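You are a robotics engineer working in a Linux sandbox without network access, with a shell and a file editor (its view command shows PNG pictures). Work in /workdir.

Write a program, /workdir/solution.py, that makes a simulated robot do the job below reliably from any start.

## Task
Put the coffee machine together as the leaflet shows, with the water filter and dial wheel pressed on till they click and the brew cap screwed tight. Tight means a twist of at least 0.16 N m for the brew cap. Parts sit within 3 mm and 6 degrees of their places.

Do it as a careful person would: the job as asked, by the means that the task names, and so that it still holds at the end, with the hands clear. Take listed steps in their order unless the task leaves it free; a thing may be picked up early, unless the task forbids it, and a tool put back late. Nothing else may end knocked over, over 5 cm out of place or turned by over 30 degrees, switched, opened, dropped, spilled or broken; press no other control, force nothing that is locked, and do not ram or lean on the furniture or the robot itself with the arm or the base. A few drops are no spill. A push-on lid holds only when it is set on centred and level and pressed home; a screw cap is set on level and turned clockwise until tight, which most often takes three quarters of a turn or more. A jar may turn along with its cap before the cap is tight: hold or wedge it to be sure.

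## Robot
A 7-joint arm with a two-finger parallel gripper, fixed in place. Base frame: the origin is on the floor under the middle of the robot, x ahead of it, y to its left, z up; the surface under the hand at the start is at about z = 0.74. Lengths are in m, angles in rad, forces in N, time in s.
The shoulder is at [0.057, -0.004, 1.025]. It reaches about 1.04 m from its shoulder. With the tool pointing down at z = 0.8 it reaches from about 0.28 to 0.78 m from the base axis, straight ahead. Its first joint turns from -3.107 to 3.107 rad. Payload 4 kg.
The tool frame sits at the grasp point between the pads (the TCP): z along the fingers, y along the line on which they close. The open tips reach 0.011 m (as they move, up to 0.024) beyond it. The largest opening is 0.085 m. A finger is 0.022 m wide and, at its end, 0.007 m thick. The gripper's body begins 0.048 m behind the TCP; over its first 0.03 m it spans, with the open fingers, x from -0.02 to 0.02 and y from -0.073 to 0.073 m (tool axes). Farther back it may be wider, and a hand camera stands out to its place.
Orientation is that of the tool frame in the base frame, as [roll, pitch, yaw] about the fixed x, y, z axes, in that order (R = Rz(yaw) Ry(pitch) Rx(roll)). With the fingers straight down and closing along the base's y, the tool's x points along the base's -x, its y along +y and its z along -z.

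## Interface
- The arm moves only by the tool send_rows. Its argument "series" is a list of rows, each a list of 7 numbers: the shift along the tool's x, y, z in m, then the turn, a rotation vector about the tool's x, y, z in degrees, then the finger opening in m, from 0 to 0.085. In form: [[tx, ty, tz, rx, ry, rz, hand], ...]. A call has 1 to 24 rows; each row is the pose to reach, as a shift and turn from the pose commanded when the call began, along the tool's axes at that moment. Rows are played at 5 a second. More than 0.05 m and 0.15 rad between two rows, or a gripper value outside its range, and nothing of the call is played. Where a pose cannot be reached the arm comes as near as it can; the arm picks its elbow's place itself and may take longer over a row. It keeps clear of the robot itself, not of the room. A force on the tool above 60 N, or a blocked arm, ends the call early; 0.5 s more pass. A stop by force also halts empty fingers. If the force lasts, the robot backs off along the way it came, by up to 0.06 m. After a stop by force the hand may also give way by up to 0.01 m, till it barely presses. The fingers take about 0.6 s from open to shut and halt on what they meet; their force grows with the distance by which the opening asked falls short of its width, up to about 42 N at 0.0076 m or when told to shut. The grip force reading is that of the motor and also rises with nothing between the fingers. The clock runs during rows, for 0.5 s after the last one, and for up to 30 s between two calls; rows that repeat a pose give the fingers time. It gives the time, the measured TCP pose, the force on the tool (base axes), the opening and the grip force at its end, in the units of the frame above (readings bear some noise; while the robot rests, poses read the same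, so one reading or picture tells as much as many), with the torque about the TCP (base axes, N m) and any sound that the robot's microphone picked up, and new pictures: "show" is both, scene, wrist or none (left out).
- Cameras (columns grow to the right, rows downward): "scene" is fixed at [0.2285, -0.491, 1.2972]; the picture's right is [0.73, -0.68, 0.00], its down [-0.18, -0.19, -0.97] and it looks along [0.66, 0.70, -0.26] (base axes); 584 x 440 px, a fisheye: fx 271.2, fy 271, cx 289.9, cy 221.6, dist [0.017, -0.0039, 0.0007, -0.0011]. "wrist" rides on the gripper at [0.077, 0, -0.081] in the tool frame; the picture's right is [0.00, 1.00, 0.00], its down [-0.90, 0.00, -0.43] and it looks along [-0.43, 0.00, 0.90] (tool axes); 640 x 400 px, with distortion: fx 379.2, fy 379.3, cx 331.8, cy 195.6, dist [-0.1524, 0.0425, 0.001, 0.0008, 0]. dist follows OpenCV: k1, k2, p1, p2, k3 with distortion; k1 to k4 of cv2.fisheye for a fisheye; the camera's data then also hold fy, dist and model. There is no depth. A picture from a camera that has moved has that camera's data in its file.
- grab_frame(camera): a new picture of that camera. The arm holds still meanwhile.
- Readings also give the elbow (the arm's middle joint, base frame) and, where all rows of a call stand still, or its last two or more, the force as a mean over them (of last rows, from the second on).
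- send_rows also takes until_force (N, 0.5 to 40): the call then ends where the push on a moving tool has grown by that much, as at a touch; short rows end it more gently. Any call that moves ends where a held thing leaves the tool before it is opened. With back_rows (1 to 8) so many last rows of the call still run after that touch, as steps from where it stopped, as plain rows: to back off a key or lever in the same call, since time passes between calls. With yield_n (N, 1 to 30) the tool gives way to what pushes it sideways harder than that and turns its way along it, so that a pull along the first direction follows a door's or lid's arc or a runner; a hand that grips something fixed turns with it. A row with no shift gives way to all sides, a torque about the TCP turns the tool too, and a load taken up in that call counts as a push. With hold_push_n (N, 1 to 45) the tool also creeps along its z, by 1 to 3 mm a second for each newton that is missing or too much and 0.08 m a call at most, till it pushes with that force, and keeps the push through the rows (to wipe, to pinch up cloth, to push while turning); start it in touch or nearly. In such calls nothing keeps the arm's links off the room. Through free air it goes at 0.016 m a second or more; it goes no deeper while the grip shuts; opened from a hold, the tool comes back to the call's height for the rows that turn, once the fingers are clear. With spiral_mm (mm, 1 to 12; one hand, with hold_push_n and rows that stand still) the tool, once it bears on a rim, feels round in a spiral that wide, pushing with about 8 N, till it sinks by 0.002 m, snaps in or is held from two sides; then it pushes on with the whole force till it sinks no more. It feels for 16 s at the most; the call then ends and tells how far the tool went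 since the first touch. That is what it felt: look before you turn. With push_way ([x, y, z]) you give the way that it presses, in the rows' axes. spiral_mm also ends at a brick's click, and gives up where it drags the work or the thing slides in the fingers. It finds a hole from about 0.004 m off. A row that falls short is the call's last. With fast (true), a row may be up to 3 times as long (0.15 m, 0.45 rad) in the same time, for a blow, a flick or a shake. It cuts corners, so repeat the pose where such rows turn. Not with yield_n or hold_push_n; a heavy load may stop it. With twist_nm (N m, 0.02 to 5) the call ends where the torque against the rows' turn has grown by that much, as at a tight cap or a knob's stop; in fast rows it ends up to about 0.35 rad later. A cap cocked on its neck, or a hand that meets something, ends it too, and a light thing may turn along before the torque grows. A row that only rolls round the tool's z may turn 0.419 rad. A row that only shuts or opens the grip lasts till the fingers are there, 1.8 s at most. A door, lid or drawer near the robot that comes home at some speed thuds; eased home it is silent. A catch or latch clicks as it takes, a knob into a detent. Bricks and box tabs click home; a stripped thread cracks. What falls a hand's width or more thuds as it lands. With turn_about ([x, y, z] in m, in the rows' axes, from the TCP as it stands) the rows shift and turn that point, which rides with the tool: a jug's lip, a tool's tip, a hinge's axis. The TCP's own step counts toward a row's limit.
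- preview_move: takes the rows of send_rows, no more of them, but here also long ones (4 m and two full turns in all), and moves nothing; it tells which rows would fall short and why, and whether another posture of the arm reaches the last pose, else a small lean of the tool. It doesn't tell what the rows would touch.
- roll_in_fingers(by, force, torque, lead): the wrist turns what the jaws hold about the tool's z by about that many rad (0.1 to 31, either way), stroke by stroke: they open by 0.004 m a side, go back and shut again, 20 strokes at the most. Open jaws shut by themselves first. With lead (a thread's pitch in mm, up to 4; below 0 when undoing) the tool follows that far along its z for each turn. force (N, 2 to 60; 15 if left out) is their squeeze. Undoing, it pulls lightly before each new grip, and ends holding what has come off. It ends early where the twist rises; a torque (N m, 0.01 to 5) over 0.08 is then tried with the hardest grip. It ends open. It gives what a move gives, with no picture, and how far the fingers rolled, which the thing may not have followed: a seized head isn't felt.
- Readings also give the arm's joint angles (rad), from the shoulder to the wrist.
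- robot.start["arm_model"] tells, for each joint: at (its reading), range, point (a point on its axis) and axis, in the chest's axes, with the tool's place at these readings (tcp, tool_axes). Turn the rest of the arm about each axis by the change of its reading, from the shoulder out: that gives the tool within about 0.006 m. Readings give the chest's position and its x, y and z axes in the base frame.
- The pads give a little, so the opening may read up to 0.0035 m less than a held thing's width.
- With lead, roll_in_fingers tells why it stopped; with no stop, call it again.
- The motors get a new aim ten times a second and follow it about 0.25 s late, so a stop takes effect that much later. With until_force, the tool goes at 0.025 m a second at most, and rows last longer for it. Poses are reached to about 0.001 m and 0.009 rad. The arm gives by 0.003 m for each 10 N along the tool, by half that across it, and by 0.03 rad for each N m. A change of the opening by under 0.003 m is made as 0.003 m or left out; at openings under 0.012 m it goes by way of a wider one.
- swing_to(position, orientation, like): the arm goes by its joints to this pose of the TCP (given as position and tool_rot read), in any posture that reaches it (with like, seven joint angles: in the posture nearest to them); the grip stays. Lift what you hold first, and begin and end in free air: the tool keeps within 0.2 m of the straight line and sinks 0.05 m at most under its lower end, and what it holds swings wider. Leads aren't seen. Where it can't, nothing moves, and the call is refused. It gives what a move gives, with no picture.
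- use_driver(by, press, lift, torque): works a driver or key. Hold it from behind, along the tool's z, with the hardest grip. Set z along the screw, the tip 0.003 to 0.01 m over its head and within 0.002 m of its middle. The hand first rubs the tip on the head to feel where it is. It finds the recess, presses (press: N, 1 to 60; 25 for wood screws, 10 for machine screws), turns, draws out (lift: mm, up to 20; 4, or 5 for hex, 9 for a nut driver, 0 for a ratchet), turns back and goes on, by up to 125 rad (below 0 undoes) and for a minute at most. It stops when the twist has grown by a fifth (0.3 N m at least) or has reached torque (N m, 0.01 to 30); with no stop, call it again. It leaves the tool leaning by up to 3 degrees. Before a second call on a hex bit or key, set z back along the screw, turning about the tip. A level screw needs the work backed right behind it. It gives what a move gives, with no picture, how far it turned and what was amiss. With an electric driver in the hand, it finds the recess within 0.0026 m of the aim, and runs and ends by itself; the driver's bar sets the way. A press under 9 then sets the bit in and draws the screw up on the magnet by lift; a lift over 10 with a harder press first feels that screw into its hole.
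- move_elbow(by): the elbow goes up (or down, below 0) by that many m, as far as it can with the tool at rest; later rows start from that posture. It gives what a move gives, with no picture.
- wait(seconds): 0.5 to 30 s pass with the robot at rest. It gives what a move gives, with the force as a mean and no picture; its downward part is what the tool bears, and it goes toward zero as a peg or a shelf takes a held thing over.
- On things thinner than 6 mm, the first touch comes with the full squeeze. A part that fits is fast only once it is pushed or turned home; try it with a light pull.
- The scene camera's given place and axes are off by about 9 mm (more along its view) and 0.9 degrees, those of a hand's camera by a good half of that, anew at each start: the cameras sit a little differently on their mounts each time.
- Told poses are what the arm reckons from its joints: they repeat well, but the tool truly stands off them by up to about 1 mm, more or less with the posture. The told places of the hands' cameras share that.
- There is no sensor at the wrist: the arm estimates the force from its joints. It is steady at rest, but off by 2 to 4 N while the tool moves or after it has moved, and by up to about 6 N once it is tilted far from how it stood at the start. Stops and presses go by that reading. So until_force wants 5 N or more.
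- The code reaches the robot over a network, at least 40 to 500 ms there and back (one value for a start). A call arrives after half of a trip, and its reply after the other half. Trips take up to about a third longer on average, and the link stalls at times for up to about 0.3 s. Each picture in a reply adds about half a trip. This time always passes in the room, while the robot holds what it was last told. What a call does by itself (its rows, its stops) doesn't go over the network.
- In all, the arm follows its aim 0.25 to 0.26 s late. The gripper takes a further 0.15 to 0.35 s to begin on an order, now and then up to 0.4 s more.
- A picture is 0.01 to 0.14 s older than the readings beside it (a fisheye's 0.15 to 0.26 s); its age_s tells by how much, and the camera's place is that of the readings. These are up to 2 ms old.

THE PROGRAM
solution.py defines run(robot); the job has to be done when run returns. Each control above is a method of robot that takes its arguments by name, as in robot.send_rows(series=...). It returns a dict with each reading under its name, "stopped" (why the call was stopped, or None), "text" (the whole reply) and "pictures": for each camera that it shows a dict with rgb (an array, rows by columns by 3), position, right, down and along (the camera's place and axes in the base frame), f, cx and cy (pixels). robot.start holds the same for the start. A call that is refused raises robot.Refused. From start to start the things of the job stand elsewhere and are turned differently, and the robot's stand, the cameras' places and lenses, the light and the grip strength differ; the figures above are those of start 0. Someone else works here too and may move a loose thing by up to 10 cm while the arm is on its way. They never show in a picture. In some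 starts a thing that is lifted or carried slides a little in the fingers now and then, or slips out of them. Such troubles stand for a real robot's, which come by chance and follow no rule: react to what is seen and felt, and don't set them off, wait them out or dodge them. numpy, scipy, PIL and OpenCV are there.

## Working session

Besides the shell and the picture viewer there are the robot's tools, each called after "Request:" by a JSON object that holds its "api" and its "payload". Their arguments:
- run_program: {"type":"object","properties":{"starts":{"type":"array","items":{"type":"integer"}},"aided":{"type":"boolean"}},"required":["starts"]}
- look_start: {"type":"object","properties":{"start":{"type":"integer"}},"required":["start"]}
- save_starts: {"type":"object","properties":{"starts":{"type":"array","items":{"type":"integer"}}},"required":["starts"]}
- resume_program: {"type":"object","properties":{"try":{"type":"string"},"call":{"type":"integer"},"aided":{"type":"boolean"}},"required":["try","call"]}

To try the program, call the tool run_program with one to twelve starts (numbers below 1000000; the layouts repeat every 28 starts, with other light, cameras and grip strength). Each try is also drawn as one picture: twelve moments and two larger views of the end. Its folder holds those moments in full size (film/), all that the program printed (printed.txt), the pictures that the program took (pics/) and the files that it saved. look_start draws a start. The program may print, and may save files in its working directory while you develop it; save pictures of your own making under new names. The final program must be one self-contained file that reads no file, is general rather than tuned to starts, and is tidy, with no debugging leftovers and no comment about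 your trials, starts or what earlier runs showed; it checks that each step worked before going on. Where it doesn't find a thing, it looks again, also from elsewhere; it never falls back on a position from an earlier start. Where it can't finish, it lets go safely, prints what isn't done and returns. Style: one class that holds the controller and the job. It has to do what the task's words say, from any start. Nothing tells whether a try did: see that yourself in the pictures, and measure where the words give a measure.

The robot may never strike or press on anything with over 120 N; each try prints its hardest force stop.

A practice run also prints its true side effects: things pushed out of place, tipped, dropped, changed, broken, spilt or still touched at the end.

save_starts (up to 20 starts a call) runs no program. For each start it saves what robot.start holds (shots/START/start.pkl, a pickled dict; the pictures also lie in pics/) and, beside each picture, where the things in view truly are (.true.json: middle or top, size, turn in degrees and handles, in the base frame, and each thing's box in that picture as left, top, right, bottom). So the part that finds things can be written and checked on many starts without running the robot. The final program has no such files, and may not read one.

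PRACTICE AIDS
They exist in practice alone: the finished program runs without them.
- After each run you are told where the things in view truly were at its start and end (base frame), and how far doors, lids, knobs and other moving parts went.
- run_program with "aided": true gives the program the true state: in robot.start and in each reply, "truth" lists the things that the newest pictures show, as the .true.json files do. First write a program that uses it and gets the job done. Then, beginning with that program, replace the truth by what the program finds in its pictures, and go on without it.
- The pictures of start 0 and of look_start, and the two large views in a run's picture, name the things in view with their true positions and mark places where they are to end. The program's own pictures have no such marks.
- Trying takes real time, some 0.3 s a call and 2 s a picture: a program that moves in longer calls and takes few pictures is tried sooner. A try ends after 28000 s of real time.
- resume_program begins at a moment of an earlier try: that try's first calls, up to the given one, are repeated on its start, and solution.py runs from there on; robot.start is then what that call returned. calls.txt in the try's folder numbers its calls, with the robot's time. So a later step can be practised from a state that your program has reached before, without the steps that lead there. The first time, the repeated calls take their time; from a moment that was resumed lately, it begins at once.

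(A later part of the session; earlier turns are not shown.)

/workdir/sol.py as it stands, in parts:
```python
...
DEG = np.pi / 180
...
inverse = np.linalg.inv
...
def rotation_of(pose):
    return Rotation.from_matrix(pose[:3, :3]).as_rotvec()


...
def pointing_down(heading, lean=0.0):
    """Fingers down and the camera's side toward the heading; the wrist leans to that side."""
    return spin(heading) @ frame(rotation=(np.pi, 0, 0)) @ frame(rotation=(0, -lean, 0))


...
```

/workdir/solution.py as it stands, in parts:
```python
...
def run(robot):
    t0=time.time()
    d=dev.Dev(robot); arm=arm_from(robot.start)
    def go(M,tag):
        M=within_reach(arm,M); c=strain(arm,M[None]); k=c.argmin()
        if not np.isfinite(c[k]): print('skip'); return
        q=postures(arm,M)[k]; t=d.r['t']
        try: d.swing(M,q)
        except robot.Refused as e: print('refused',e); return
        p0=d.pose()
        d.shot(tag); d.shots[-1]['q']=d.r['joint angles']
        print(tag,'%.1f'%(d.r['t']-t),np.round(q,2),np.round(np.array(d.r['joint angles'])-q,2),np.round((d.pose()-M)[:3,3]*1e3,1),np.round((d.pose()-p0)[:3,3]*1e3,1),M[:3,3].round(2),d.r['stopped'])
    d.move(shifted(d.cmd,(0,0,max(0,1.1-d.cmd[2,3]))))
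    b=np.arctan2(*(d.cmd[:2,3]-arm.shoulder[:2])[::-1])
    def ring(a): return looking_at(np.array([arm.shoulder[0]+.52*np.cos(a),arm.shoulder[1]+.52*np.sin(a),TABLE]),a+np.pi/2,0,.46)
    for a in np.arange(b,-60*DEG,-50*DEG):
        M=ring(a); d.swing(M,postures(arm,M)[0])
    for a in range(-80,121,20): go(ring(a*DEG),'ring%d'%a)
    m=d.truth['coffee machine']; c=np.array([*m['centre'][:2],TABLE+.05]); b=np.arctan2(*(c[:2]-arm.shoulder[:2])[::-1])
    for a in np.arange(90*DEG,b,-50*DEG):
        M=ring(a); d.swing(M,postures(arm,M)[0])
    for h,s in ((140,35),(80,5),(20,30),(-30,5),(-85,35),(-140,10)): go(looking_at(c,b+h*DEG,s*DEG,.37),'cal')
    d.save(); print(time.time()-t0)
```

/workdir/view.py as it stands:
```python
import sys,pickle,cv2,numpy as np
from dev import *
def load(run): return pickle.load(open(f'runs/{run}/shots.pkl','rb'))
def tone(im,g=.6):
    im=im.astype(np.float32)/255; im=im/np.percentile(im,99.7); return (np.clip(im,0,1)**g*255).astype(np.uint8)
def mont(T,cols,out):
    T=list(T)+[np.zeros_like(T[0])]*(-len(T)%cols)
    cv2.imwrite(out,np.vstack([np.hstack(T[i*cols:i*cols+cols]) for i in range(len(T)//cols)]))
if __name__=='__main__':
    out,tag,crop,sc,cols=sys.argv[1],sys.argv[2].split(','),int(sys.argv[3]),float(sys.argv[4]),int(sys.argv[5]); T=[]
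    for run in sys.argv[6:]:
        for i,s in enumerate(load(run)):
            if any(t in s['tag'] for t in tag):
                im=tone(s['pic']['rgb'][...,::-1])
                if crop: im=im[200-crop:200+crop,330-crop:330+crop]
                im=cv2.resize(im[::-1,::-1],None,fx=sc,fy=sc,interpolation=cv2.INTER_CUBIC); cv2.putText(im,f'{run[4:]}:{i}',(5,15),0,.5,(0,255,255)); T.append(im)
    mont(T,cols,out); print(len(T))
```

Request:
{"api": "run_program", "payload": {"starts": [0,3,6,13], "aided": true}}

```text
start 0: the program ran to its end; ended at 58 s after 38 calls; force stops 0; side effects: none; picture: runs/007_start0/film.png
truly, at the start (base frame, m): coffee machine middle [0.426, -0.056, 0.811], turned -71.0 degrees; capsule bin middle [0.395, 0.453, 0.762], turned 109.0 degrees; drip cup middle [0.442, 0.184, 0.756], turned -113.0 degrees; drip grid middle [0.448, 0.316, 0.747], turned 79.0 degrees; water tank middle [0.503, -0.27, 0.797], turned 11.0 degrees; tank lid middle [0.47, -0.477, 0.752], turned 119.0 degrees; brew chamber middle [0.612, 0.344, 0.764], turned -76.0 degrees; coffee capsule middle [0.315, 0.149, 0.755], turned 47.0 degrees; coffee spout middle [0.587, -0.385, 0.756], turned 112.0 degrees; water filter middle [0.315, -0.28, 0.758], turned -76.0 degrees; brew cap middle [0.653, 0.116, 0.766], turned 59.0 degrees; dial wheel middle [0.495, -0.387, 0.749], turned 15.0 degrees; leaflet middle [0.81, 0.222, 0.873], turned -91.0 degrees
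truly, at the end (base frame, m): coffee machine middle [0.426, -0.056, 0.811], turned -71.0 degrees; capsule bin middle [0.395, 0.453, 0.762], turned 109.0 degrees; drip cup middle [0.442, 0.184, 0.756], turned -113.0 degrees; drip grid middle [0.448, 0.316, 0.747], turned 79.0 degrees; water tank middle [0.503, -0.27, 0.797], turned 11.0 degrees; tank lid middle [0.47, -0.477, 0.752], turned 119.0 degrees; brew chamber middle [0.612, 0.344, 0.764], turned -76.0 degrees; coffee capsule middle [0.315, 0.149, 0.755], turned 47.0 degrees; coffee spout middle [0.587, -0.385, 0.756], turned 112.0 degrees; water filter middle [0.315, -0.28, 0.758], turned -76.0 degrees; brew cap middle [0.653, 0.116, 0.766], turned 59.0 degrees; dial wheel middle [0.495, -0.387, 0.749], turned 15.0 degrees
ring-80 2.5 [-1.67  0.57 -0.    0.96 -0.3   1.69  1.82] [-0.    0.    0.    0.   -0.    0.    0.01] [-0.3  0.1 -0.2] [0. 0. 0.] [ 0.1  -0.52  1.1 ] None
ring-60 1.8 [-1.32  0.57  0.    0.96 -0.3   1.69  1.82] [-0.01 -0.   -0.02 -0.    0.01 -0.   -0.  ] [-0.1  0.2  0.6] [0. 0. 0.] [ 0.28 -0.47  1.1 ] None
ring-40 2.0 [-0.97  0.57 -0.    0.96 -0.3   1.69  1.82] [-0.01  0.   -0.02 -0.    0.01 -0.   -0.01] [ 0.4 -0.3 -0.2] [0. 0. 0.] [ 0.43 -0.37  1.1 ] None
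ring-20 2.6 [-0.62  0.57 -0.    0.96 -0.3   1.69  1.82] [-0.02  0.01 -0.04 -0.    0.02 -0.   -0.01] [-0.4 -0.8 -1. ] [0. 0. 0.] [ 0.53 -0.22  1.1 ] None
ring0 2.0 [-0.27  0.57 -0.    0.96 -0.3   1.69  1.82] [ 0.01 -0.    0.02  0.   -0.01  0.    0.01] [-0.4 -0.7 -0.1] [0. 0. 0.] [ 0.58 -0.05  1.1 ] None
ring20 1.8 [ 0.08  0.57 -0.    0.96 -0.3   1.69  1.82] [-0.02  0.   -0.05 -0.    0.03 -0.   -0.02] [-0.6 -0.3  0.7] [0. 0. 0.] [0.57 0.13 1.1 ] None
ring40 1.8 [ 0.43  0.57 -0.    0.96 -0.3   1.69  1.82] [-0.02 -0.   -0.04  0.    0.02 -0.   -0.01] [-0.7 -0.6 -0.5] [0. 0. 0.] [0.49 0.3  1.1 ] None
ring60 1.9 [ 0.78  0.57  0.    0.96 -0.3   1.69  1.82] [-0.02 -0.   -0.04  0.    0.02 -0.01 -0.01] [-0.6 -0.4  0.1] [0. 0. 0.] [0.36 0.43 1.1 ] None
ring80 2.0 [ 1.13  0.57  0.    0.96 -0.3   1.69  1.82] [-0.01 -0.   -0.02  0.01  0.01 -0.01 -0.01] [-0.5 -0.9 -0.7] [0. 0. 0.] [0.2 0.5 1.1] None
ring100 2.7 [ 1.48  0.57 -0.    0.96 -0.3   1.69  1.82] [-0.04  0.01 -0.07 -0.    0.03 -0.01 -0.02] [ 0.1  0.2 -0.2] [0. 0. 0.] [0.02 0.52 1.1 ] None
refused it found no way there; nothing moved
cal 3.5 [ 0.4  -0.11  0.    2.03  0.31  1.14  1.77] [-0. -0. -0.  0.  0. -0. -0.] [-0.6  0.6 -0.2] [0. 0. 0.] [0.35 0.03 1.04] None
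cal 3.0 [-0.41  0.15  0.    1.67 -0.23  1.35  1.71] [-0.    0.   -0.   -0.01  0.    0.01  0.  ] [0.4 0.2 0.5] [0. 0. 0.] [ 0.42 -0.08  1.06] None
cal 5.2 [-0.05  0.52  0.    1.18  0.05  1.65  0.24] [ 0.01  0.    0.02 -0.   -0.01  0.    0.01] [-0.2  0.8  0.1] [0. 0. 0.] [ 0.52 -0.04  1.05] None
cal 3.8 [ 0.01 -0.03 -0.    1.86  0.16  1.14 -0.74] [ 0.03 -0.    0.03  0.   -0.   -0.    0.01] [-0.3 -0.   0.2] [0. 0. 0.] [ 0.41 -0.04  1.06] None
cal 2.6 [-0.64  0.33 -0.    1.52 -0.25  1.45 -0.95] [ 0.03  0.    0.05  0.   -0.01  0.    0.01] [-0.6  0.8 -0.6] [0. 0. 0.] [ 0.42 -0.17  1.04] None
cal 5.5 [-0.08  0.23 -0.    1.54  0.08  1.48 -2.53] [ 0.02  0.    0.03  0.   -0.01  0.    0.01] [-0.6 -0.1 -0.2] [0. 0. 0.] [ 0.43 -0.06  1.06] None
67.09982204437256

start 3: the program ran to its end; ended at 50 s after 37 calls; force stops 0; side effects: none; picture: runs/007_start3/film.png
truly, at the start (base frame, m): coffee machine middle [0.34, 0.408, 0.811], turned -42.0 degrees; capsule bin middle [0.035, 0.515, 0.762], turned 66.0 degrees; drip cup middle [0.173, 0.49, 0.756], turned -18.0 degrees; drip grid middle [0.0, 0.649, 0.747], turned -34.0 degrees; water tank middle [0.603, 0.398, 0.797], turned -150.0 degrees; tank lid middle [0.688, 0.098, 0.752], turned -179.0 degrees; coffee capsule middle [0.239, 0.708, 0.755], turned -166.0 degrees; coffee spout middle [0.473, 0.28, 0.756], turned -112.0 degrees; water filter middle [0.538, 0.218, 0.758], turned -125.0 degrees; brew cap middle [0.134, 0.631, 0.766], turned -26.0 degrees; dial wheel middle [0.619, 0.274, 0.749], turned -9.0 degrees
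truly, at the end (base frame, m): coffee machine middle [0.34, 0.408, 0.811], turned -42.0 degrees; capsule bin middle [0.035, 0.515, 0.762], turned 66.0 degrees; drip cup middle [0.173, 0.49, 0.756], turned -18.0 degrees; drip grid middle [0.0, 0.649, 0.747], turned -34.0 degrees; water tank middle [0.603, 0.398, 0.797], turned -150.0 degrees; tank lid middle [0.688, 0.098, 0.752], turned -179.0 degrees; brew chamber middle [0.285, 0.639, 0.764], turned 101.0 degrees; coffee capsule middle [0.239, 0.708, 0.755], turned -166.0 degrees; coffee spout middle [0.473, 0.28, 0.756], turned -112.0 degrees; water filter middle [0.538, 0.218, 0.758], turned -125.0 degrees; brew cap middle [0.134, 0.631, 0.766], turned -26.0 degrees; dial wheel middle [0.619, 0.274, 0.749], turned -9.0 degrees; leaflet middle [0.431, 0.781, 0.873], turned -45.0 degrees
ring-80 2.9 [-1.67  0.57 -0.    0.96 -0.3   1.69  1.82] [ 0.01  0.    0.02 -0.   -0.01  0.01  0.01] [-0.5 -0.2  0.1] [0. 0. 0.] [ 0.1  -0.52  1.1 ] None
ring-60 2.0 [-1.32  0.57 -0.    0.96 -0.3   1.69  1.82] [-0.01  0.   -0.    0.   -0.    0.   -0.  ] [ 0.5  0.  -0.5] [0. 0. 0.] [ 0.28 -0.47  1.1 ] None
ring-40 1.9 [-0.97  0.57  0.    0.96 -0.3   1.69  1.82] [-0.01  0.   -0.02 -0.01  0.01  0.   -0.01] [ 0.4 -0.3  0.4] [0. 0. 0.] [ 0.43 -0.37  1.1 ] None
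ring-20 1.9 [-0.62  0.57  0.    0.96 -0.3   1.69  1.82] [-0.01 -0.   -0.02  0.    0.01 -0.   -0.  ] [-0.2 -0.1 -0.4] [0. 0. 0.] [ 0.53 -0.22  1.1 ] None
ring0 2.0 [-0.27  0.57 -0.    0.96 -0.3   1.69  1.82] [ 0.   -0.    0.01 -0.   -0.    0.    0.  ] [0.1 0.4 0. ] [0. 0. 0.] [ 0.58 -0.05  1.1 ] None
ring20 1.9 [ 0.08  0.57  0.    0.96 -0.3   1.69  1.82] [-0.03  0.   -0.06 -0.    0.03 -0.   -0.02] [-0.4  0.5 -0.2] [0. 0. 0.] [0.57 0.13 1.1 ] None
ring40 1.9 [ 0.43  0.57 -0.    0.96 -0.3   1.69  1.82] [-0.03 -0.   -0.05  0.    0.03 -0.01 -0.02] [-0.5  0.2 -0.1] [0. 0. 0.] [0.49 0.3  1.1 ] None
ring60 2.0 [ 0.78  0.57 -0.    0.96 -0.3   1.69  1.82] [-0.02  0.   -0.05 -0.    0.03 -0.   -0.02] [-0.4 -0.2  0.4] [0. 0. 0.] [0.36 0.43 1.1 ] None
ring80 1.8 [ 1.13  0.57  0.    0.96 -0.3   1.69  1.82] [-0.01 -0.   -0.01 -0.    0.01 -0.   -0.01] [ 0.1 -0.2 -0.1] [0. 0. 0.] [0.2 0.5 1.1] None
ring100 1.9 [ 1.48  0.57  0.    0.96 -0.3   1.69  1.82] [-0.03  0.   -0.05 -0.    0.03 -0.   -0.02] [-0.1 -0.1 -0.3] [0. 0. 0.] [0.02 0.52 1.1 ] None
refused it found no way there; nothing moved
cal 2.8 [ 1.34  0.16 -0.    1.76  0.29  1.1   1.95] [ 0.   -0.    0.01  0.   -0.   -0.01  0.01] [ 0.3 -0.  -0.2] [0. 0. 0.] [0.23 0.38 1.04] None
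cal 2.5 [ 0.78  0.43  0.    1.28 -0.23  1.44  1.62] [-0.03  0.   -0.04 -0.    0.01 -0.   -0.01] [0.1 0.2 0.1] [0. 0. 0.] [0.36 0.39 1.06] None
cal 4.7 [1.05 0.9  0.   0.47 0.06 1.97 0.28] [-0.    0.    0.   -0.   -0.    0.    0.01] [-0.2  0.1 -0.1] [0. 0. 0.] [0.36 0.49 1.05] None
cal 3.6 [ 1.08  0.26 -0.    1.52  0.15  1.18 -0.68] [ 0.01 -0.    0.02  0.   -0.   -0.    0.01] [0.4 0.1 0.2] [0. 0. 0.] [0.32 0.4  1.06] None
cal 2.2 [ 0.59  0.61 -0.    1.08 -0.26  1.59 -1.09] [ 0.   -0.    0.01 -0.   -0.01  0.    0.01] [ 0.4 -0.3  0.4] [0. 0. 0.] [0.44 0.35 1.04] None
cal 4.9 [ 1.02  0.54  0.    1.09  0.08  1.63 -2.5 ] [ 0.01  0.    0.03 -0.   -0.01  0.    0.01] [0.3 0.3 0.7] [0. 0. 0.] [0.34 0.41 1.06] None
60.99167513847351

start 6: the program ran to its end; ended at 62 s after 38 calls; force stops 0; side effects: none; picture: runs/007_start6/film.png
truly, at the start (base frame, m): coffee machine middle [0.693, -0.17, 0.811], turned -22.0 degrees; capsule bin middle [0.358, 0.227, 0.762], turned 136.0 degrees; drip cup middle [0.603, 0.138, 0.756], turned -121.0 degrees; drip grid middle [0.354, 0.349, 0.747], turned -115.0 degrees; water tank middle [0.396, -0.378, 0.797], turned 118.0 degrees; tank lid middle [0.438, -0.496, 0.752], turned -43.0 degrees; brew chamber middle [0.475, 0.009, 0.764], turned -3.0 degrees; coffee capsule middle [0.356, 0.055, 0.755], turned 159.0 degrees; coffee spout middle [0.442, -0.058, 0.756], turned 116.0 degrees; water filter middle [0.558, -0.437, 0.758], turned -102.0 degrees; brew cap middle [0.482, 0.131, 0.766], turned -72.0 degrees; dial wheel middle [0.463, -0.154, 0.749], turned 75.0 degrees
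truly, at the end (base frame, m): coffee machine middle [0.693, -0.17, 0.811], turned -22.0 degrees; capsule bin middle [0.358, 0.227, 0.762], turned 136.0 degrees; drip cup middle [0.603, 0.138, 0.756], turned -121.0 degrees; drip grid middle [0.354, 0.349, 0.747], turned -115.0 degrees; water tank middle [0.396, -0.378, 0.797], turned 118.0 degrees; tank lid middle [0.438, -0.496, 0.752], turned -43.0 degrees; brew chamber middle [0.475, 0.009, 0.764], turned -3.0 degrees; coffee capsule middle [0.356, 0.055, 0.755], turned 159.0 degrees; coffee spout middle [0.442, -0.058, 0.756], turned 116.0 degrees; water filter middle [0.558, -0.437, 0.758], turned -102.0 degrees; brew cap middle [0.482, 0.131, 0.766], turned -72.0 degrees; dial wheel middle [0.463, -0.154, 0.749], turned 75.0 degrees
ring-80 2.0 [-1.67  0.57 -0.    0.96 -0.3   1.69  1.82] [ 0.   -0.    0.01  0.   -0.   -0.    0.01] [0.2 0.5 0.1] [0. 0. 0.] [ 0.1  -0.52  1.1 ] None
ring-60 2.0 [-1.32  0.57  0.    0.96 -0.3   1.69  1.82] [-0.02  0.   -0.04 -0.    0.02 -0.   -0.01] [ 0.5  0.  -0.1] [0. 0. 0.] [ 0.28 -0.47  1.1 ] None
ring-40 2.0 [-0.97  0.57  0.    0.96 -0.3   1.69  1.82] [-0.01  0.   -0.01 -0.    0.    0.   -0.  ] [ 0.4  0.3 -0.2] [0. 0. 0.] [ 0.43 -0.37  1.1 ] None
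ring-20 1.9 [-0.62  0.57 -0.    0.96 -0.3   1.69  1.82] [-0.02  0.   -0.03 -0.    0.01 -0.   -0.01] [ 0.4  1.  -0.4] [0. 0. 0.] [ 0.53 -0.22  1.1 ] None
ring0 2.0 [-0.27  0.57  0.    0.96 -0.3   1.69  1.82] [ 0. -0.  0. -0. -0.  0.  0.] [0.  0.3 0.4] [0. 0. 0.] [ 0.58 -0.05  1.1 ] None
ring20 1.9 [ 0.08  0.57 -0.    0.96 -0.3   1.69  1.82] [-0.03  0.01 -0.06 -0.01  0.03  0.   -0.02] [0.2 0.2 0.2] [0. 0. 0.] [0.57 0.13 1.1 ] None
ring40 2.1 [ 0.43  0.57  0.    0.96 -0.3   1.69  1.82] [-0.02  0.   -0.04 -0.    0.02 -0.   -0.02] [0.2 0.4 0. ] [0. 0. 0.] [0.49 0.3  1.1 ] None
ring60 2.1 [ 0.78  0.57  0.    0.96 -0.3   1.69  1.82] [-0.03  0.   -0.05 -0.    0.03 -0.   -0.02] [-0.4 -0.   0.1] [0. 0. 0.] [0.36 0.43 1.1 ] None
ring80 2.1 [ 1.13  0.57 -0.    0.96 -0.3   1.69  1.82] [-0.    0.   -0.   -0.    0.01  0.   -0.01] [-0.1  0.3 -0.2] [0. 0. 0.] [0.2 0.5 1.1] None
ring100 2.1 [ 1.48  0.57 -0.    0.96 -0.3   1.69  1.82] [-0.03  0.   -0.05 -0.    0.03 -0.   -0.01] [-0.3  0.3 -0.2] [0. 0. 0.] [0.02 0.52 1.1 ] None
refused it found no way there; nothing moved
cal 2.4 [-0.    0.51  0.    1.24  0.26  1.22  2.12] [-0.01 -0.   -0.02  0.    0.01 -0.   -0.  ] [ 0.   0.1 -0.1] [0. 0. 0.] [ 0.63 -0.08  1.04] None
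cal 3.0 [-0.41  0.87 -0.    0.47 -0.23  1.78  1.49] [-0.01  0.   -0.02 -0.    0.01 -0.   -0.  ] [ 0.2 -0.3 -0.7] [0. 0. 0.] [ 0.67 -0.19  1.06] None
cal 4.5 [-0.2   0.9  -0.    0.47  0.06  1.97  0.3 ] [ 0.   -0.    0.02  0.   -0.01 -0.    0.  ] [-0.1  0.2  0.1] [0. 0. 0.] [ 0.62 -0.13  1.05] None
cal 3.6 [-0.18  0.67 -0.    0.87  0.13  1.41 -0.61] [ 0.01  0.    0.04 -0.   -0.02  0.    0.02] [ 0.2 -0.2  0.3] [0. 0. 0.] [ 0.68 -0.15  1.06] None
cal 3.0 [-0.56  0.92 -0.    0.47 -0.29  1.85 -1.25] [ 0.    0.    0.01 -0.   -0.01  0.    0.  ] [ 0.6 -0.1  0.5] [0. 0. 0.] [ 0.62 -0.25  1.04] None
cal 4.5 [-0.22  0.87 -0.    0.47  0.09  1.91 -2.46] [ 0.01  0.01  0.04 -0.01 -0.02  0.01  0.01] [-0.3  0.1  0. ] [0. 0. 0.] [ 0.63 -0.16  1.06] None
70.44306755065918

start 13: the program ran to its end; ended at 58 s after 39 calls; force stops 0; side effects: none; picture: runs/007_start13/film.png
truly, at the start (base frame, m): coffee machine middle [0.437, 0.273, 0.811], turned 130.0 degrees; capsule bin middle [0.16, 0.401, 0.762], turned -87.0 degrees; drip cup middle [0.318, 0.427, 0.756], turned -29.0 degrees; drip grid middle [0.241, 0.597, 0.747], turned -134.0 degrees; water tank middle [0.607, 0.153, 0.797], turned 138.0 degrees; tank lid middle [0.728, 0.032, 0.752], turned -69.0 degrees; brew chamber middle [0.198, 0.734, 0.764], turned -147.0 degrees; coffee capsule middle [0.163, 0.521, 0.755], turned 159.0 degrees; coffee spout middle [0.798, 0.229, 0.756], turned 7.0 degrees; water filter middle [0.634, 0.367, 0.758], turned 174.0 degrees; brew cap middle [0.237, 0.477, 0.766], turned 118.0 degrees; dial wheel middle [0.554, 0.037, 0.749], turned 151.0 degrees
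truly, at the end (base frame, m): coffee machine middle [0.437, 0.273, 0.811], turned 130.0 degrees; capsule bin middle [0.16, 0.401, 0.762], turned -87.0 degrees; drip cup middle [0.318, 0.427, 0.756], turned -29.0 degrees; drip grid middle [0.241, 0.597, 0.747], turned -134.0 degrees; water tank middle [0.607, 0.153, 0.797], turned 138.0 degrees; tank lid middle [0.728, 0.032, 0.752], turned -69.0 degrees; brew chamber middle [0.198, 0.734, 0.764], turned -147.0 degrees; coffee capsule middle [0.163, 0.521, 0.755], turned 159.0 degrees; coffee spout middle [0.798, 0.229, 0.756], turned 7.0 degrees; water filter middle [0.634, 0.367, 0.758], turned 174.0 degrees; brew cap middle [0.237, 0.477, 0.766], turned 118.0 degrees; dial wheel middle [0.554, 0.037, 0.749], turned 151.0 degrees
ring-80 3.4 [-1.67  0.57 -0.    0.96 -0.3   1.69  1.82] [-0.    0.    0.   -0.01 -0.    0.01  0.  ] [-0.4 -0.1 -0.1] [0. 0. 0.] [ 0.1  -0.52  1.1 ] None
ring-60 2.1 [-1.32  0.57  0.    0.96 -0.3   1.69  1.82] [-0.01  0.   -0.01 -0.    0.01  0.   -0.  ] [ 0.   0.1 -0.4] [0. 0. 0.] [ 0.28 -0.47  1.1 ] None
ring-40 1.9 [-0.97  0.57 -0.    0.96 -0.3   1.69  1.82] [-0.01  0.   -0.03 -0.01  0.02  0.   -0.01] [ 0.3 -0.   0. ] [0. 0. 0.] [ 0.43 -0.37  1.1 ] None
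ring-20 1.9 [-0.62  0.57  0.    0.96 -0.3   1.69  1.82] [-0.01  0.   -0.02 -0.    0.01  0.   -0.01] [ 0.3  1.  -0.3] [0. 0. 0.] [ 0.53 -0.22  1.1 ] None
ring0 2.1 [-0.27  0.57 -0.    0.96 -0.3   1.69  1.82] [-0.01  0.   -0.03 -0.01  0.02  0.   -0.01] [0.1 0.3 0.4] [0. 0. 0.] [ 0.58 -0.05  1.1 ] None
ring20 2.0 [ 0.08  0.57 -0.    0.96 -0.3   1.69  1.82] [-0.02  0.01 -0.03 -0.01  0.02  0.   -0.01] [ 0.6 -0.1  0.2] [0. 0. 0.] [0.57 0.13 1.1 ] None
ring40 2.0 [ 0.43  0.57  0.    0.96 -0.3   1.69  1.82] [-0.02  0.   -0.04 -0.01  0.02  0.   -0.01] [-0.   0.3 -0.3] [0. 0. 0.] [0.49 0.3  1.1 ] None
ring60 1.9 [ 0.78  0.57 -0.    0.96 -0.3   1.69  1.82] [-0.03  0.   -0.05 -0.    0.03 -0.   -0.02] [-0.3  0.7 -0.6] [0. 0. 0.] [0.36 0.43 1.1 ] None
ring80 2.0 [ 1.13  0.57  0.    0.96 -0.3   1.69  1.82] [-0.01  0.   -0.02 -0.01  0.01  0.   -0.  ] [-0.3  0.3 -0.3] [0. 0. 0.] [0.2 0.5 1.1] None
ring100 2.0 [ 1.48  0.57  0.    0.96 -0.3   1.69  1.82] [-0.02 -0.   -0.05 -0.    0.03 -0.01 -0.02] [-0.8 -0.4 -0.4] [0. 0. 0.] [0.02 0.52 1.1 ] None
refused it found no way there; nothing moved
cal 3.0 [ 1.03  0.1  -0.    1.83  0.3   1.1   1.92] [-0.09  0.   -0.1  -0.    0.01  0.    0.  ] [-0.1  0.3 -0.3] [0. 0. 0.] [0.32 0.28 1.04] None
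cal 2.6 [ 0.42  0.36  0.    1.38 -0.23  1.41  1.64] [ 0.01  0.    0.02 -0.   -0.01  0.    0.01] [ 1.  -0.2 -0.3] [0. 0. 0.] [0.45 0.25 1.06] None
cal 5.2 [0.71 0.8  0.   0.66 0.06 1.88 0.27] [ 0.01 -0.    0.03  0.   -0.02 -0.    0.01] [-0.6 -0.2 -0.2] [0. 0. 0.] [0.49 0.35 1.05] None
cal 3.8 [ 0.75  0.19  0.    1.61  0.15  1.16 -0.69] [ 0.04 -0.    0.05 -0.   -0.01 -0.    0.02] [ 0.  -0.4 -0.3] [0. 0. 0.] [0.41 0.27 1.06] None
cal 2.6 [ 0.23  0.54  0.    1.2  -0.26  1.55 -1.06] [-0.  0.  0.  0. -0.  0. -0.] [ 0.1  0.2 -0.1] [0. 0. 0.] [0.51 0.19 1.04] None
cal 5.2 [ 0.68  0.46 -0.    1.21  0.08  1.58 -2.5 ] [ 0.01  0.    0.02 -0.   -0.01  0.01  0.01] [-0.2  0.4  0.3] [0. 0. 0.] [0.44 0.27 1.06] None
67.90058636665344
```

```bash
cd /workdir && python3 - <<'EOF'
s=open('solution.py').read()
s=s.replace("        print(tag,'%.1f'","        if 0: print(tag,'%.1f'")
s=s.replace("print('refused',e); return","return")
s=s.replace("    m=d.truth['coffee machine']","""    f=open('prev.txt','w')
    for x in (-.03,-.06,-.1,-.15,-.25):
        M=pointing_down(np.pi/2); M[:3,3]=(x,.5,.9); D=inverse(d.cmd)@M
        print(x,robot.preview_move(series=[[*map(float,D[:3,3]),*map(float,rotation_of(D)/DEG),.085]])['text'],file=f)
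    f.close()
    m=d.truth['coffee machine']""").replace("; print(time.time()-t0)","")
open('solution.py','w').write(s)
EOF
```

```text
(no output)
```

Request:
{"api": "run_program", "payload": {"starts": [1,2,4,7,8,11,12,15], "aided": true}}

```text
start 1: the program ran to its end; ended at 68 s after 43 calls; force stops 0; side effects: none; picture: runs/008_start1/film.png
truly, at the start (base frame, m): coffee machine middle [0.497, -0.137, 0.811], turned -90.0 degrees; capsule bin middle [0.369, 0.041, 0.762], turned 167.0 degrees; drip cup middle [0.644, 0.321, 0.756], turned -122.0 degrees; drip grid middle [0.632, 0.043, 0.747], turned 81.0 degrees; water tank middle [0.521, -0.513, 0.797], turned 17.0 degrees; tank lid middle [0.751, -0.289, 0.752], turned -9.0 degrees; brew chamber middle [0.479, 0.336, 0.764], turned -34.0 degrees; coffee spout middle [0.515, -0.382, 0.756], turned -78.0 degrees; water filter middle [0.646, -0.386, 0.758], turned -62.0 degrees; brew cap middle [0.398, 0.184, 0.766], turned -107.0 degrees; dial wheel middle [0.34, -0.311, 0.749], turned -142.0 degrees
truly, at the end (base frame, m): coffee machine middle [0.497, -0.137, 0.811], turned -90.0 degrees; capsule bin middle [0.369, 0.041, 0.762], turned 167.0 degrees; drip cup middle [0.644, 0.321, 0.756], turned -122.0 degrees; drip grid middle [0.632, 0.043, 0.747], turned 81.0 degrees; water tank middle [0.521, -0.513, 0.797], turned 17.0 degrees; tank lid middle [0.751, -0.289, 0.752], turned -9.0 degrees; brew chamber middle [0.479, 0.336, 0.764], turned -34.0 degrees; coffee capsule middle [0.521, 0.033, 0.755], turned -171.0 degrees; coffee spout middle [0.515, -0.382, 0.756], turned -78.0 degrees; water filter middle [0.646, -0.386, 0.758], turned -62.0 degrees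; brew cap middle [0.398, 0.184, 0.766], turned -107.0 degrees; dial wheel middle [0.34, -0.311, 0.749], turned -142.0 degrees; leaflet middle [0.815, 0.043, 0.873], turned -88.0 degrees

start 2: the program ran to its end; ended at 65 s after 43 calls; force stops 0; side effects: none; picture: runs/008_start2/film.png
truly, at the start (base frame, m): coffee machine middle [0.463, -0.083, 0.811], turned -90.0 degrees; capsule bin middle [0.346, 0.097, 0.762], turned 118.0 degrees; drip cup middle [0.611, 0.341, 0.756], turned -16.0 degrees; drip grid middle [0.388, 0.228, 0.747], turned -20.0 degrees; water tank middle [0.599, -0.312, 0.797], turned -5.0 degrees; tank lid middle [0.58, -0.417, 0.752], turned 150.0 degrees; brew chamber middle [0.692, -0.053, 0.764], turned 136.0 degrees; coffee capsule middle [0.31, 0.273, 0.755], turned 119.0 degrees; coffee spout middle [0.306, -0.105, 0.756], turned 14.0 degrees; water filter middle [0.632, -0.18, 0.758], turned -96.0 degrees; brew cap middle [0.554, 0.16, 0.766], turned 59.0 degrees; dial wheel middle [0.337, -0.334, 0.749], turned -116.0 degrees
truly, at the end (base frame, m): coffee machine middle [0.463, -0.083, 0.811], turned -90.0 degrees; capsule bin middle [0.346, 0.097, 0.762], turned 118.0 degrees; drip cup middle [0.611, 0.341, 0.756], turned -16.0 degrees; drip grid middle [0.388, 0.228, 0.747], turned -20.0 degrees; water tank middle [0.599, -0.312, 0.797], turned -5.0 degrees; tank lid middle [0.58, -0.417, 0.752], turned 150.0 degrees; brew chamber middle [0.692, -0.053, 0.764], turned 136.0 degrees; coffee capsule middle [0.31, 0.273, 0.755], turned 119.0 degrees; coffee spout middle [0.306, -0.105, 0.756], turned 14.0 degrees; water filter middle [0.632, -0.18, 0.758], turned -96.0 degrees;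 brew cap middle [0.554, 0.16, 0.766], turned 59.0 degrees; dial wheel middle [0.337, -0.334, 0.749], turned -116.0 degrees

start 4: the program ran to its end; ended at 69 s after 43 calls; force stops 0; side effects: none; picture: runs/008_start4/film.png
truly, at the start (base frame, m): coffee machine middle [0.428, 0.418, 0.811], turned 45.0 degrees; capsule bin middle [0.139, 0.412, 0.762], turned -84.0 degrees; drip cup middle [0.289, 0.658, 0.756], turned -170.0 degrees; drip grid middle [0.095, 0.758, 0.747], turned 78.0 degrees; water tank middle [0.725, 0.426, 0.797], turned 109.0 degrees; tank lid middle [0.454, 0.187, 0.752], turned -39.0 degrees; brew chamber middle [0.191, 0.537, 0.764], turned 135.0 degrees; coffee capsule middle [0.047, 0.647, 0.755], turned 72.0 degrees; coffee spout middle [0.555, 0.278, 0.756], turned 179.0 degrees; water filter middle [0.626, 0.224, 0.758], turned 171.0 degrees; brew cap middle [0.041, 0.508, 0.766], turned -162.0 degrees; dial wheel middle [0.673, 0.119, 0.749], turned 0.0 degrees
truly, at the end (base frame, m): coffee machine middle [0.428, 0.418, 0.811], turned 45.0 degrees; capsule bin middle [0.139, 0.412, 0.762], turned -84.0 degrees; drip cup middle [0.289, 0.658, 0.756], turned -170.0 degrees; drip grid middle [0.095, 0.758, 0.747], turned 78.0 degrees; water tank middle [0.725, 0.426, 0.797], turned 109.0 degrees; tank lid middle [0.454, 0.187, 0.752], turned -39.0 degrees; brew chamber middle [0.191, 0.537, 0.764], turned 135.0 degrees; coffee capsule middle [0.047, 0.647, 0.755], turned 72.0 degrees; coffee spout middle [0.555, 0.278, 0.756], turned 179.0 degrees; water filter middle [0.626, 0.224, 0.758], turned 171.0 degrees; brew cap middle [0.041, 0.508, 0.766], turned -162.0 degrees; dial wheel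 middle [0.673, 0.119, 0.749], turned 0.0 degrees

start 7: the program ran to its end; ended at 63 s after 42 calls; force stops 0; side effects: none; picture: runs/008_start7/film.png
truly, at the start (base frame, m): coffee machine middle [0.4, 0.4, 0.811], turned -35.0 degrees; capsule bin middle [0.071, 0.603, 0.762], turned 89.0 degrees; drip cup middle [0.212, 0.493, 0.756], turned -143.0 degrees; drip grid middle [0.311, 0.625, 0.747], turned -58.0 degrees; water tank middle [0.697, 0.129, 0.797], turned -10.0 degrees; tank lid middle [0.523, 0.053, 0.752], turned -124.0 degrees; brew chamber middle [0.015, 0.745, 0.764], turned -124.0 degrees; coffee capsule middle [0.136, 0.436, 0.755], turned 168.0 degrees; coffee spout middle [0.458, 0.192, 0.756], turned -53.0 degrees; water filter middle [0.619, 0.298, 0.758], turned -171.0 degrees; brew cap middle [0.168, 0.798, 0.766], turned 126.0 degrees; dial wheel middle [0.28, 0.247, 0.749], turned 76.0 degrees
truly, at the end (base frame, m): coffee machine middle [0.4, 0.4, 0.811], turned -35.0 degrees; capsule bin middle [0.071, 0.603, 0.762], turned 89.0 degrees; drip cup middle [0.212, 0.493, 0.756], turned -143.0 degrees; drip grid middle [0.311, 0.625, 0.747], turned -58.0 degrees; tank lid middle [0.523, 0.053, 0.752], turned -124.0 degrees; brew chamber middle [0.015, 0.745, 0.764], turned -124.0 degrees; coffee capsule middle [0.136, 0.436, 0.755], turned 168.0 degrees; coffee spout middle [0.458, 0.192, 0.756], turned -53.0 degrees; water filter middle [0.619, 0.298, 0.758], turned -171.0 degrees; brew cap middle [0.168, 0.798, 0.766], turned 126.0 degrees; dial wheel middle [0.28, 0.247, 0.749], turned 76.0 degrees

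start 8: the program ran to its end; ended at 75 s after 42 calls; force stops 0; side effects: none; picture: runs/008_start8/film.png
truly, at the start (base frame, m): coffee machine middle [0.535, 0.138, 0.811], turned 10.0 degrees; capsule bin middle [0.316, 0.38, 0.762], turned -151.0 degrees; drip cup middle [0.339, 0.19, 0.756], turned -42.0 degrees; drip grid middle [0.416, 0.38, 0.747], turned -170.0 degrees; water tank middle [0.296, -0.02, 0.797], turned 18.0 degrees; tank lid middle [0.534, -0.071, 0.752], turned 27.0 degrees; brew chamber middle [0.605, 0.491, 0.764], turned 77.0 degrees; coffee spout middle [0.654, -0.049, 0.756], turned -127.0 degrees; water filter middle [0.527, -0.199, 0.758], turned -120.0 degrees; brew cap middle [0.555, 0.348, 0.766], turned -132.0 degrees; dial wheel middle [0.368, -0.136, 0.749], turned 11.0 degrees
truly, at the end (base frame, m): coffee machine middle [0.535, 0.138, 0.811], turned 10.0 degrees; capsule bin middle [0.316, 0.38, 0.762], turned -151.0 degrees; drip cup middle [0.339, 0.19, 0.756], turned -42.0 degrees; drip grid middle [0.416, 0.38, 0.747], turned -170.0 degrees; water tank middle [0.296, -0.02, 0.797], turned 18.0 degrees; tank lid middle [0.534, -0.071, 0.752], turned 27.0 degrees; brew chamber middle [0.605, 0.491, 0.764], turned 77.0 degrees; coffee capsule middle [0.358, 0.47, 0.755], turned -54.0 degrees; coffee spout middle [0.654, -0.049, 0.756], turned -127.0 degrees; water filter middle [0.527, -0.199, 0.758], turned -120.0 degrees; brew cap middle [0.555, 0.348, 0.766], turned -132.0 degrees; dial wheel middle [0.368, -0.136, 0.749], turned 11.0 degrees; leaflet middle [0.796, 0.29, 0.873], turned -87.0 degrees

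start 11: the program ran to its end; ended at 71 s after 43 calls; force stops 0; side effects: none; picture: runs/008_start11/film.png
truly, at the start (base frame, m): coffee machine middle [0.422, -0.006, 0.811], turned -94.0 degrees; capsule bin middle [0.633, 0.151, 0.762], turned -5.0 degrees; drip cup middle [0.295, 0.16, 0.756], turned -97.0 degrees; drip grid middle [0.343, 0.256, 0.747], turned 16.0 degrees; water tank middle [0.571, -0.392, 0.797], turned 148.0 degrees; tank lid middle [0.381, -0.429, 0.752], turned 127.0 degrees; brew chamber middle [0.625, 0.428, 0.764], turned -22.0 degrees; coffee capsule middle [0.26, 0.033, 0.755], turned -136.0 degrees; coffee spout middle [0.621, -0.108, 0.756], turned 145.0 degrees; water filter middle [0.683, -0.206, 0.758], turned -25.0 degrees; brew cap middle [0.512, 0.165, 0.766], turned -105.0 degrees; dial wheel middle [0.342, -0.278, 0.749], turned 60.0 degrees
truly, at the end (base frame, m): coffee machine middle [0.422, -0.006, 0.811], turned -94.0 degrees; capsule bin middle [0.633, 0.151, 0.762], turned -5.0 degrees; drip cup middle [0.295, 0.16, 0.756], turned -97.0 degrees; drip grid middle [0.343, 0.256, 0.747], turned 16.0 degrees; water tank middle [0.571, -0.392, 0.797], turned 148.0 degrees; tank lid middle [0.381, -0.429, 0.752], turned 127.0 degrees; brew chamber middle [0.625, 0.428, 0.764], turned -22.0 degrees; coffee capsule middle [0.26, 0.033, 0.755], turned -136.0 degrees; coffee spout middle [0.621, -0.108, 0.756], turned 145.0 degrees; water filter middle [0.683, -0.206, 0.758], turned -25.0 degrees; brew cap middle [0.512, 0.165, 0.766], turned -105.0 degrees; dial wheel middle [0.342, -0.278, 0.749], turned 60.0 degrees

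start 12: the program ran to its end; ended at 50 s after 42 calls; force stops 0; side effects: none; picture: runs/008_start12/film.png
truly, at the start (base frame, m): coffee machine middle [0.479, 0.367, 0.811], turned -145.0 degrees; drip cup middle [0.41, 0.622, 0.756], turned 150.0 degrees; drip grid middle [0.112, 0.67, 0.747], turned -100.0 degrees; water tank middle [0.634, 0.116, 0.797], turned -168.0 degrees; tank lid middle [0.739, 0.368, 0.752], turned 122.0 degrees; brew chamber middle [0.248, 0.737, 0.764], turned 36.0 degrees; coffee capsule middle [0.235, 0.433, 0.755], turned -178.0 degrees; coffee spout middle [0.29, 0.262, 0.756], turned -13.0 degrees; water filter middle [0.661, 0.233, 0.758], turned 138.0 degrees; brew cap middle [0.248, 0.618, 0.766], turned -69.0 degrees; dial wheel middle [0.482, 0.108, 0.749], turned -61.0 degrees
truly, at the end (base frame, m): coffee machine middle [0.479, 0.367, 0.811], turned -145.0 degrees; capsule bin middle [0.004, 0.613, 0.762], turned -114.0 degrees; drip cup middle [0.41, 0.622, 0.756], turned 150.0 degrees; drip grid middle [0.112, 0.67, 0.747], turned -100.0 degrees; water tank middle [0.634, 0.116, 0.797], turned -168.0 degrees; tank lid middle [0.739, 0.368, 0.752], turned 122.0 degrees; brew chamber middle [0.248, 0.737, 0.764], turned 36.0 degrees; coffee capsule middle [0.235, 0.433, 0.755], turned -178.0 degrees; coffee spout middle [0.29, 0.262, 0.756], turned -13.0 degrees; water filter middle [0.661, 0.233, 0.758], turned 138.0 degrees; brew cap middle [0.248, 0.618, 0.766], turned -69.0 degrees; dial wheel middle [0.482, 0.108, 0.749], turned -61.0 degrees

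start 15: the program ran to its end; ended at 60 s after 43 calls; force stops 0; side effects: none; picture: runs/008_start15/film.png
truly, at the start (base frame, m): coffee machine middle [0.507, 0.302, 0.811], turned -63.0 degrees; capsule bin middle [0.239, 0.365, 0.762], turned -64.0 degrees; drip cup middle [0.354, 0.427, 0.756], turned -136.0 degrees; drip grid middle [0.101, 0.58, 0.747], turned 63.0 degrees; water tank middle [0.805, 0.351, 0.797], turned 170.0 degrees; tank lid middle [0.754, 0.18, 0.752], turned 27.0 degrees; brew chamber middle [0.169, 0.709, 0.764], turned 4.0 degrees; coffee capsule middle [0.215, 0.508, 0.755], turned 118.0 degrees; coffee spout middle [0.628, 0.11, 0.756], turned -56.0 degrees; water filter middle [0.677, 0.071, 0.758], turned -135.0 degrees; brew cap middle [0.322, 0.528, 0.766], turned -154.0 degrees; dial wheel middle [0.524, 0.022, 0.749], turned -3.0 degrees
truly, at the end (base frame, m): coffee machine middle [0.507, 0.302, 0.811], turned -63.0 degrees; capsule bin middle [0.239, 0.365, 0.762], turned -64.0 degrees; drip cup middle [0.354, 0.427, 0.756], turned -136.0 degrees; drip grid middle [0.101, 0.58, 0.747], turned 63.0 degrees; water tank middle [0.805, 0.351, 0.797], turned 170.0 degrees; tank lid middle [0.754, 0.18, 0.752], turned 27.0 degrees; brew chamber middle [0.169, 0.709, 0.764], turned 4.0 degrees; coffee capsule middle [0.215, 0.508, 0.755], turned 118.0 degrees; coffee spout middle [0.628, 0.11, 0.756], turned -56.0 degrees; water filter middle [0.677, 0.071, 0.758], turned -135.0 degrees; brew cap middle [0.322, 0.528, 0.766], turned -154.0 degrees; dial wheel middle [0.524, 0.022, 0.749], turned -3.0 degrees
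```

```bash
cd /workdir; cat runs/008_start1/prev.txt; python3 view.py a.png ring 0 0.5 5 007_start0 007_start3 007_start6 007_start13
```

```text
-0.03 every row is in reach
-0.06 every row is in reach
-0.1 every row is in reach
-0.15 every row is in reach
-0.25 every row is in reach
40
```

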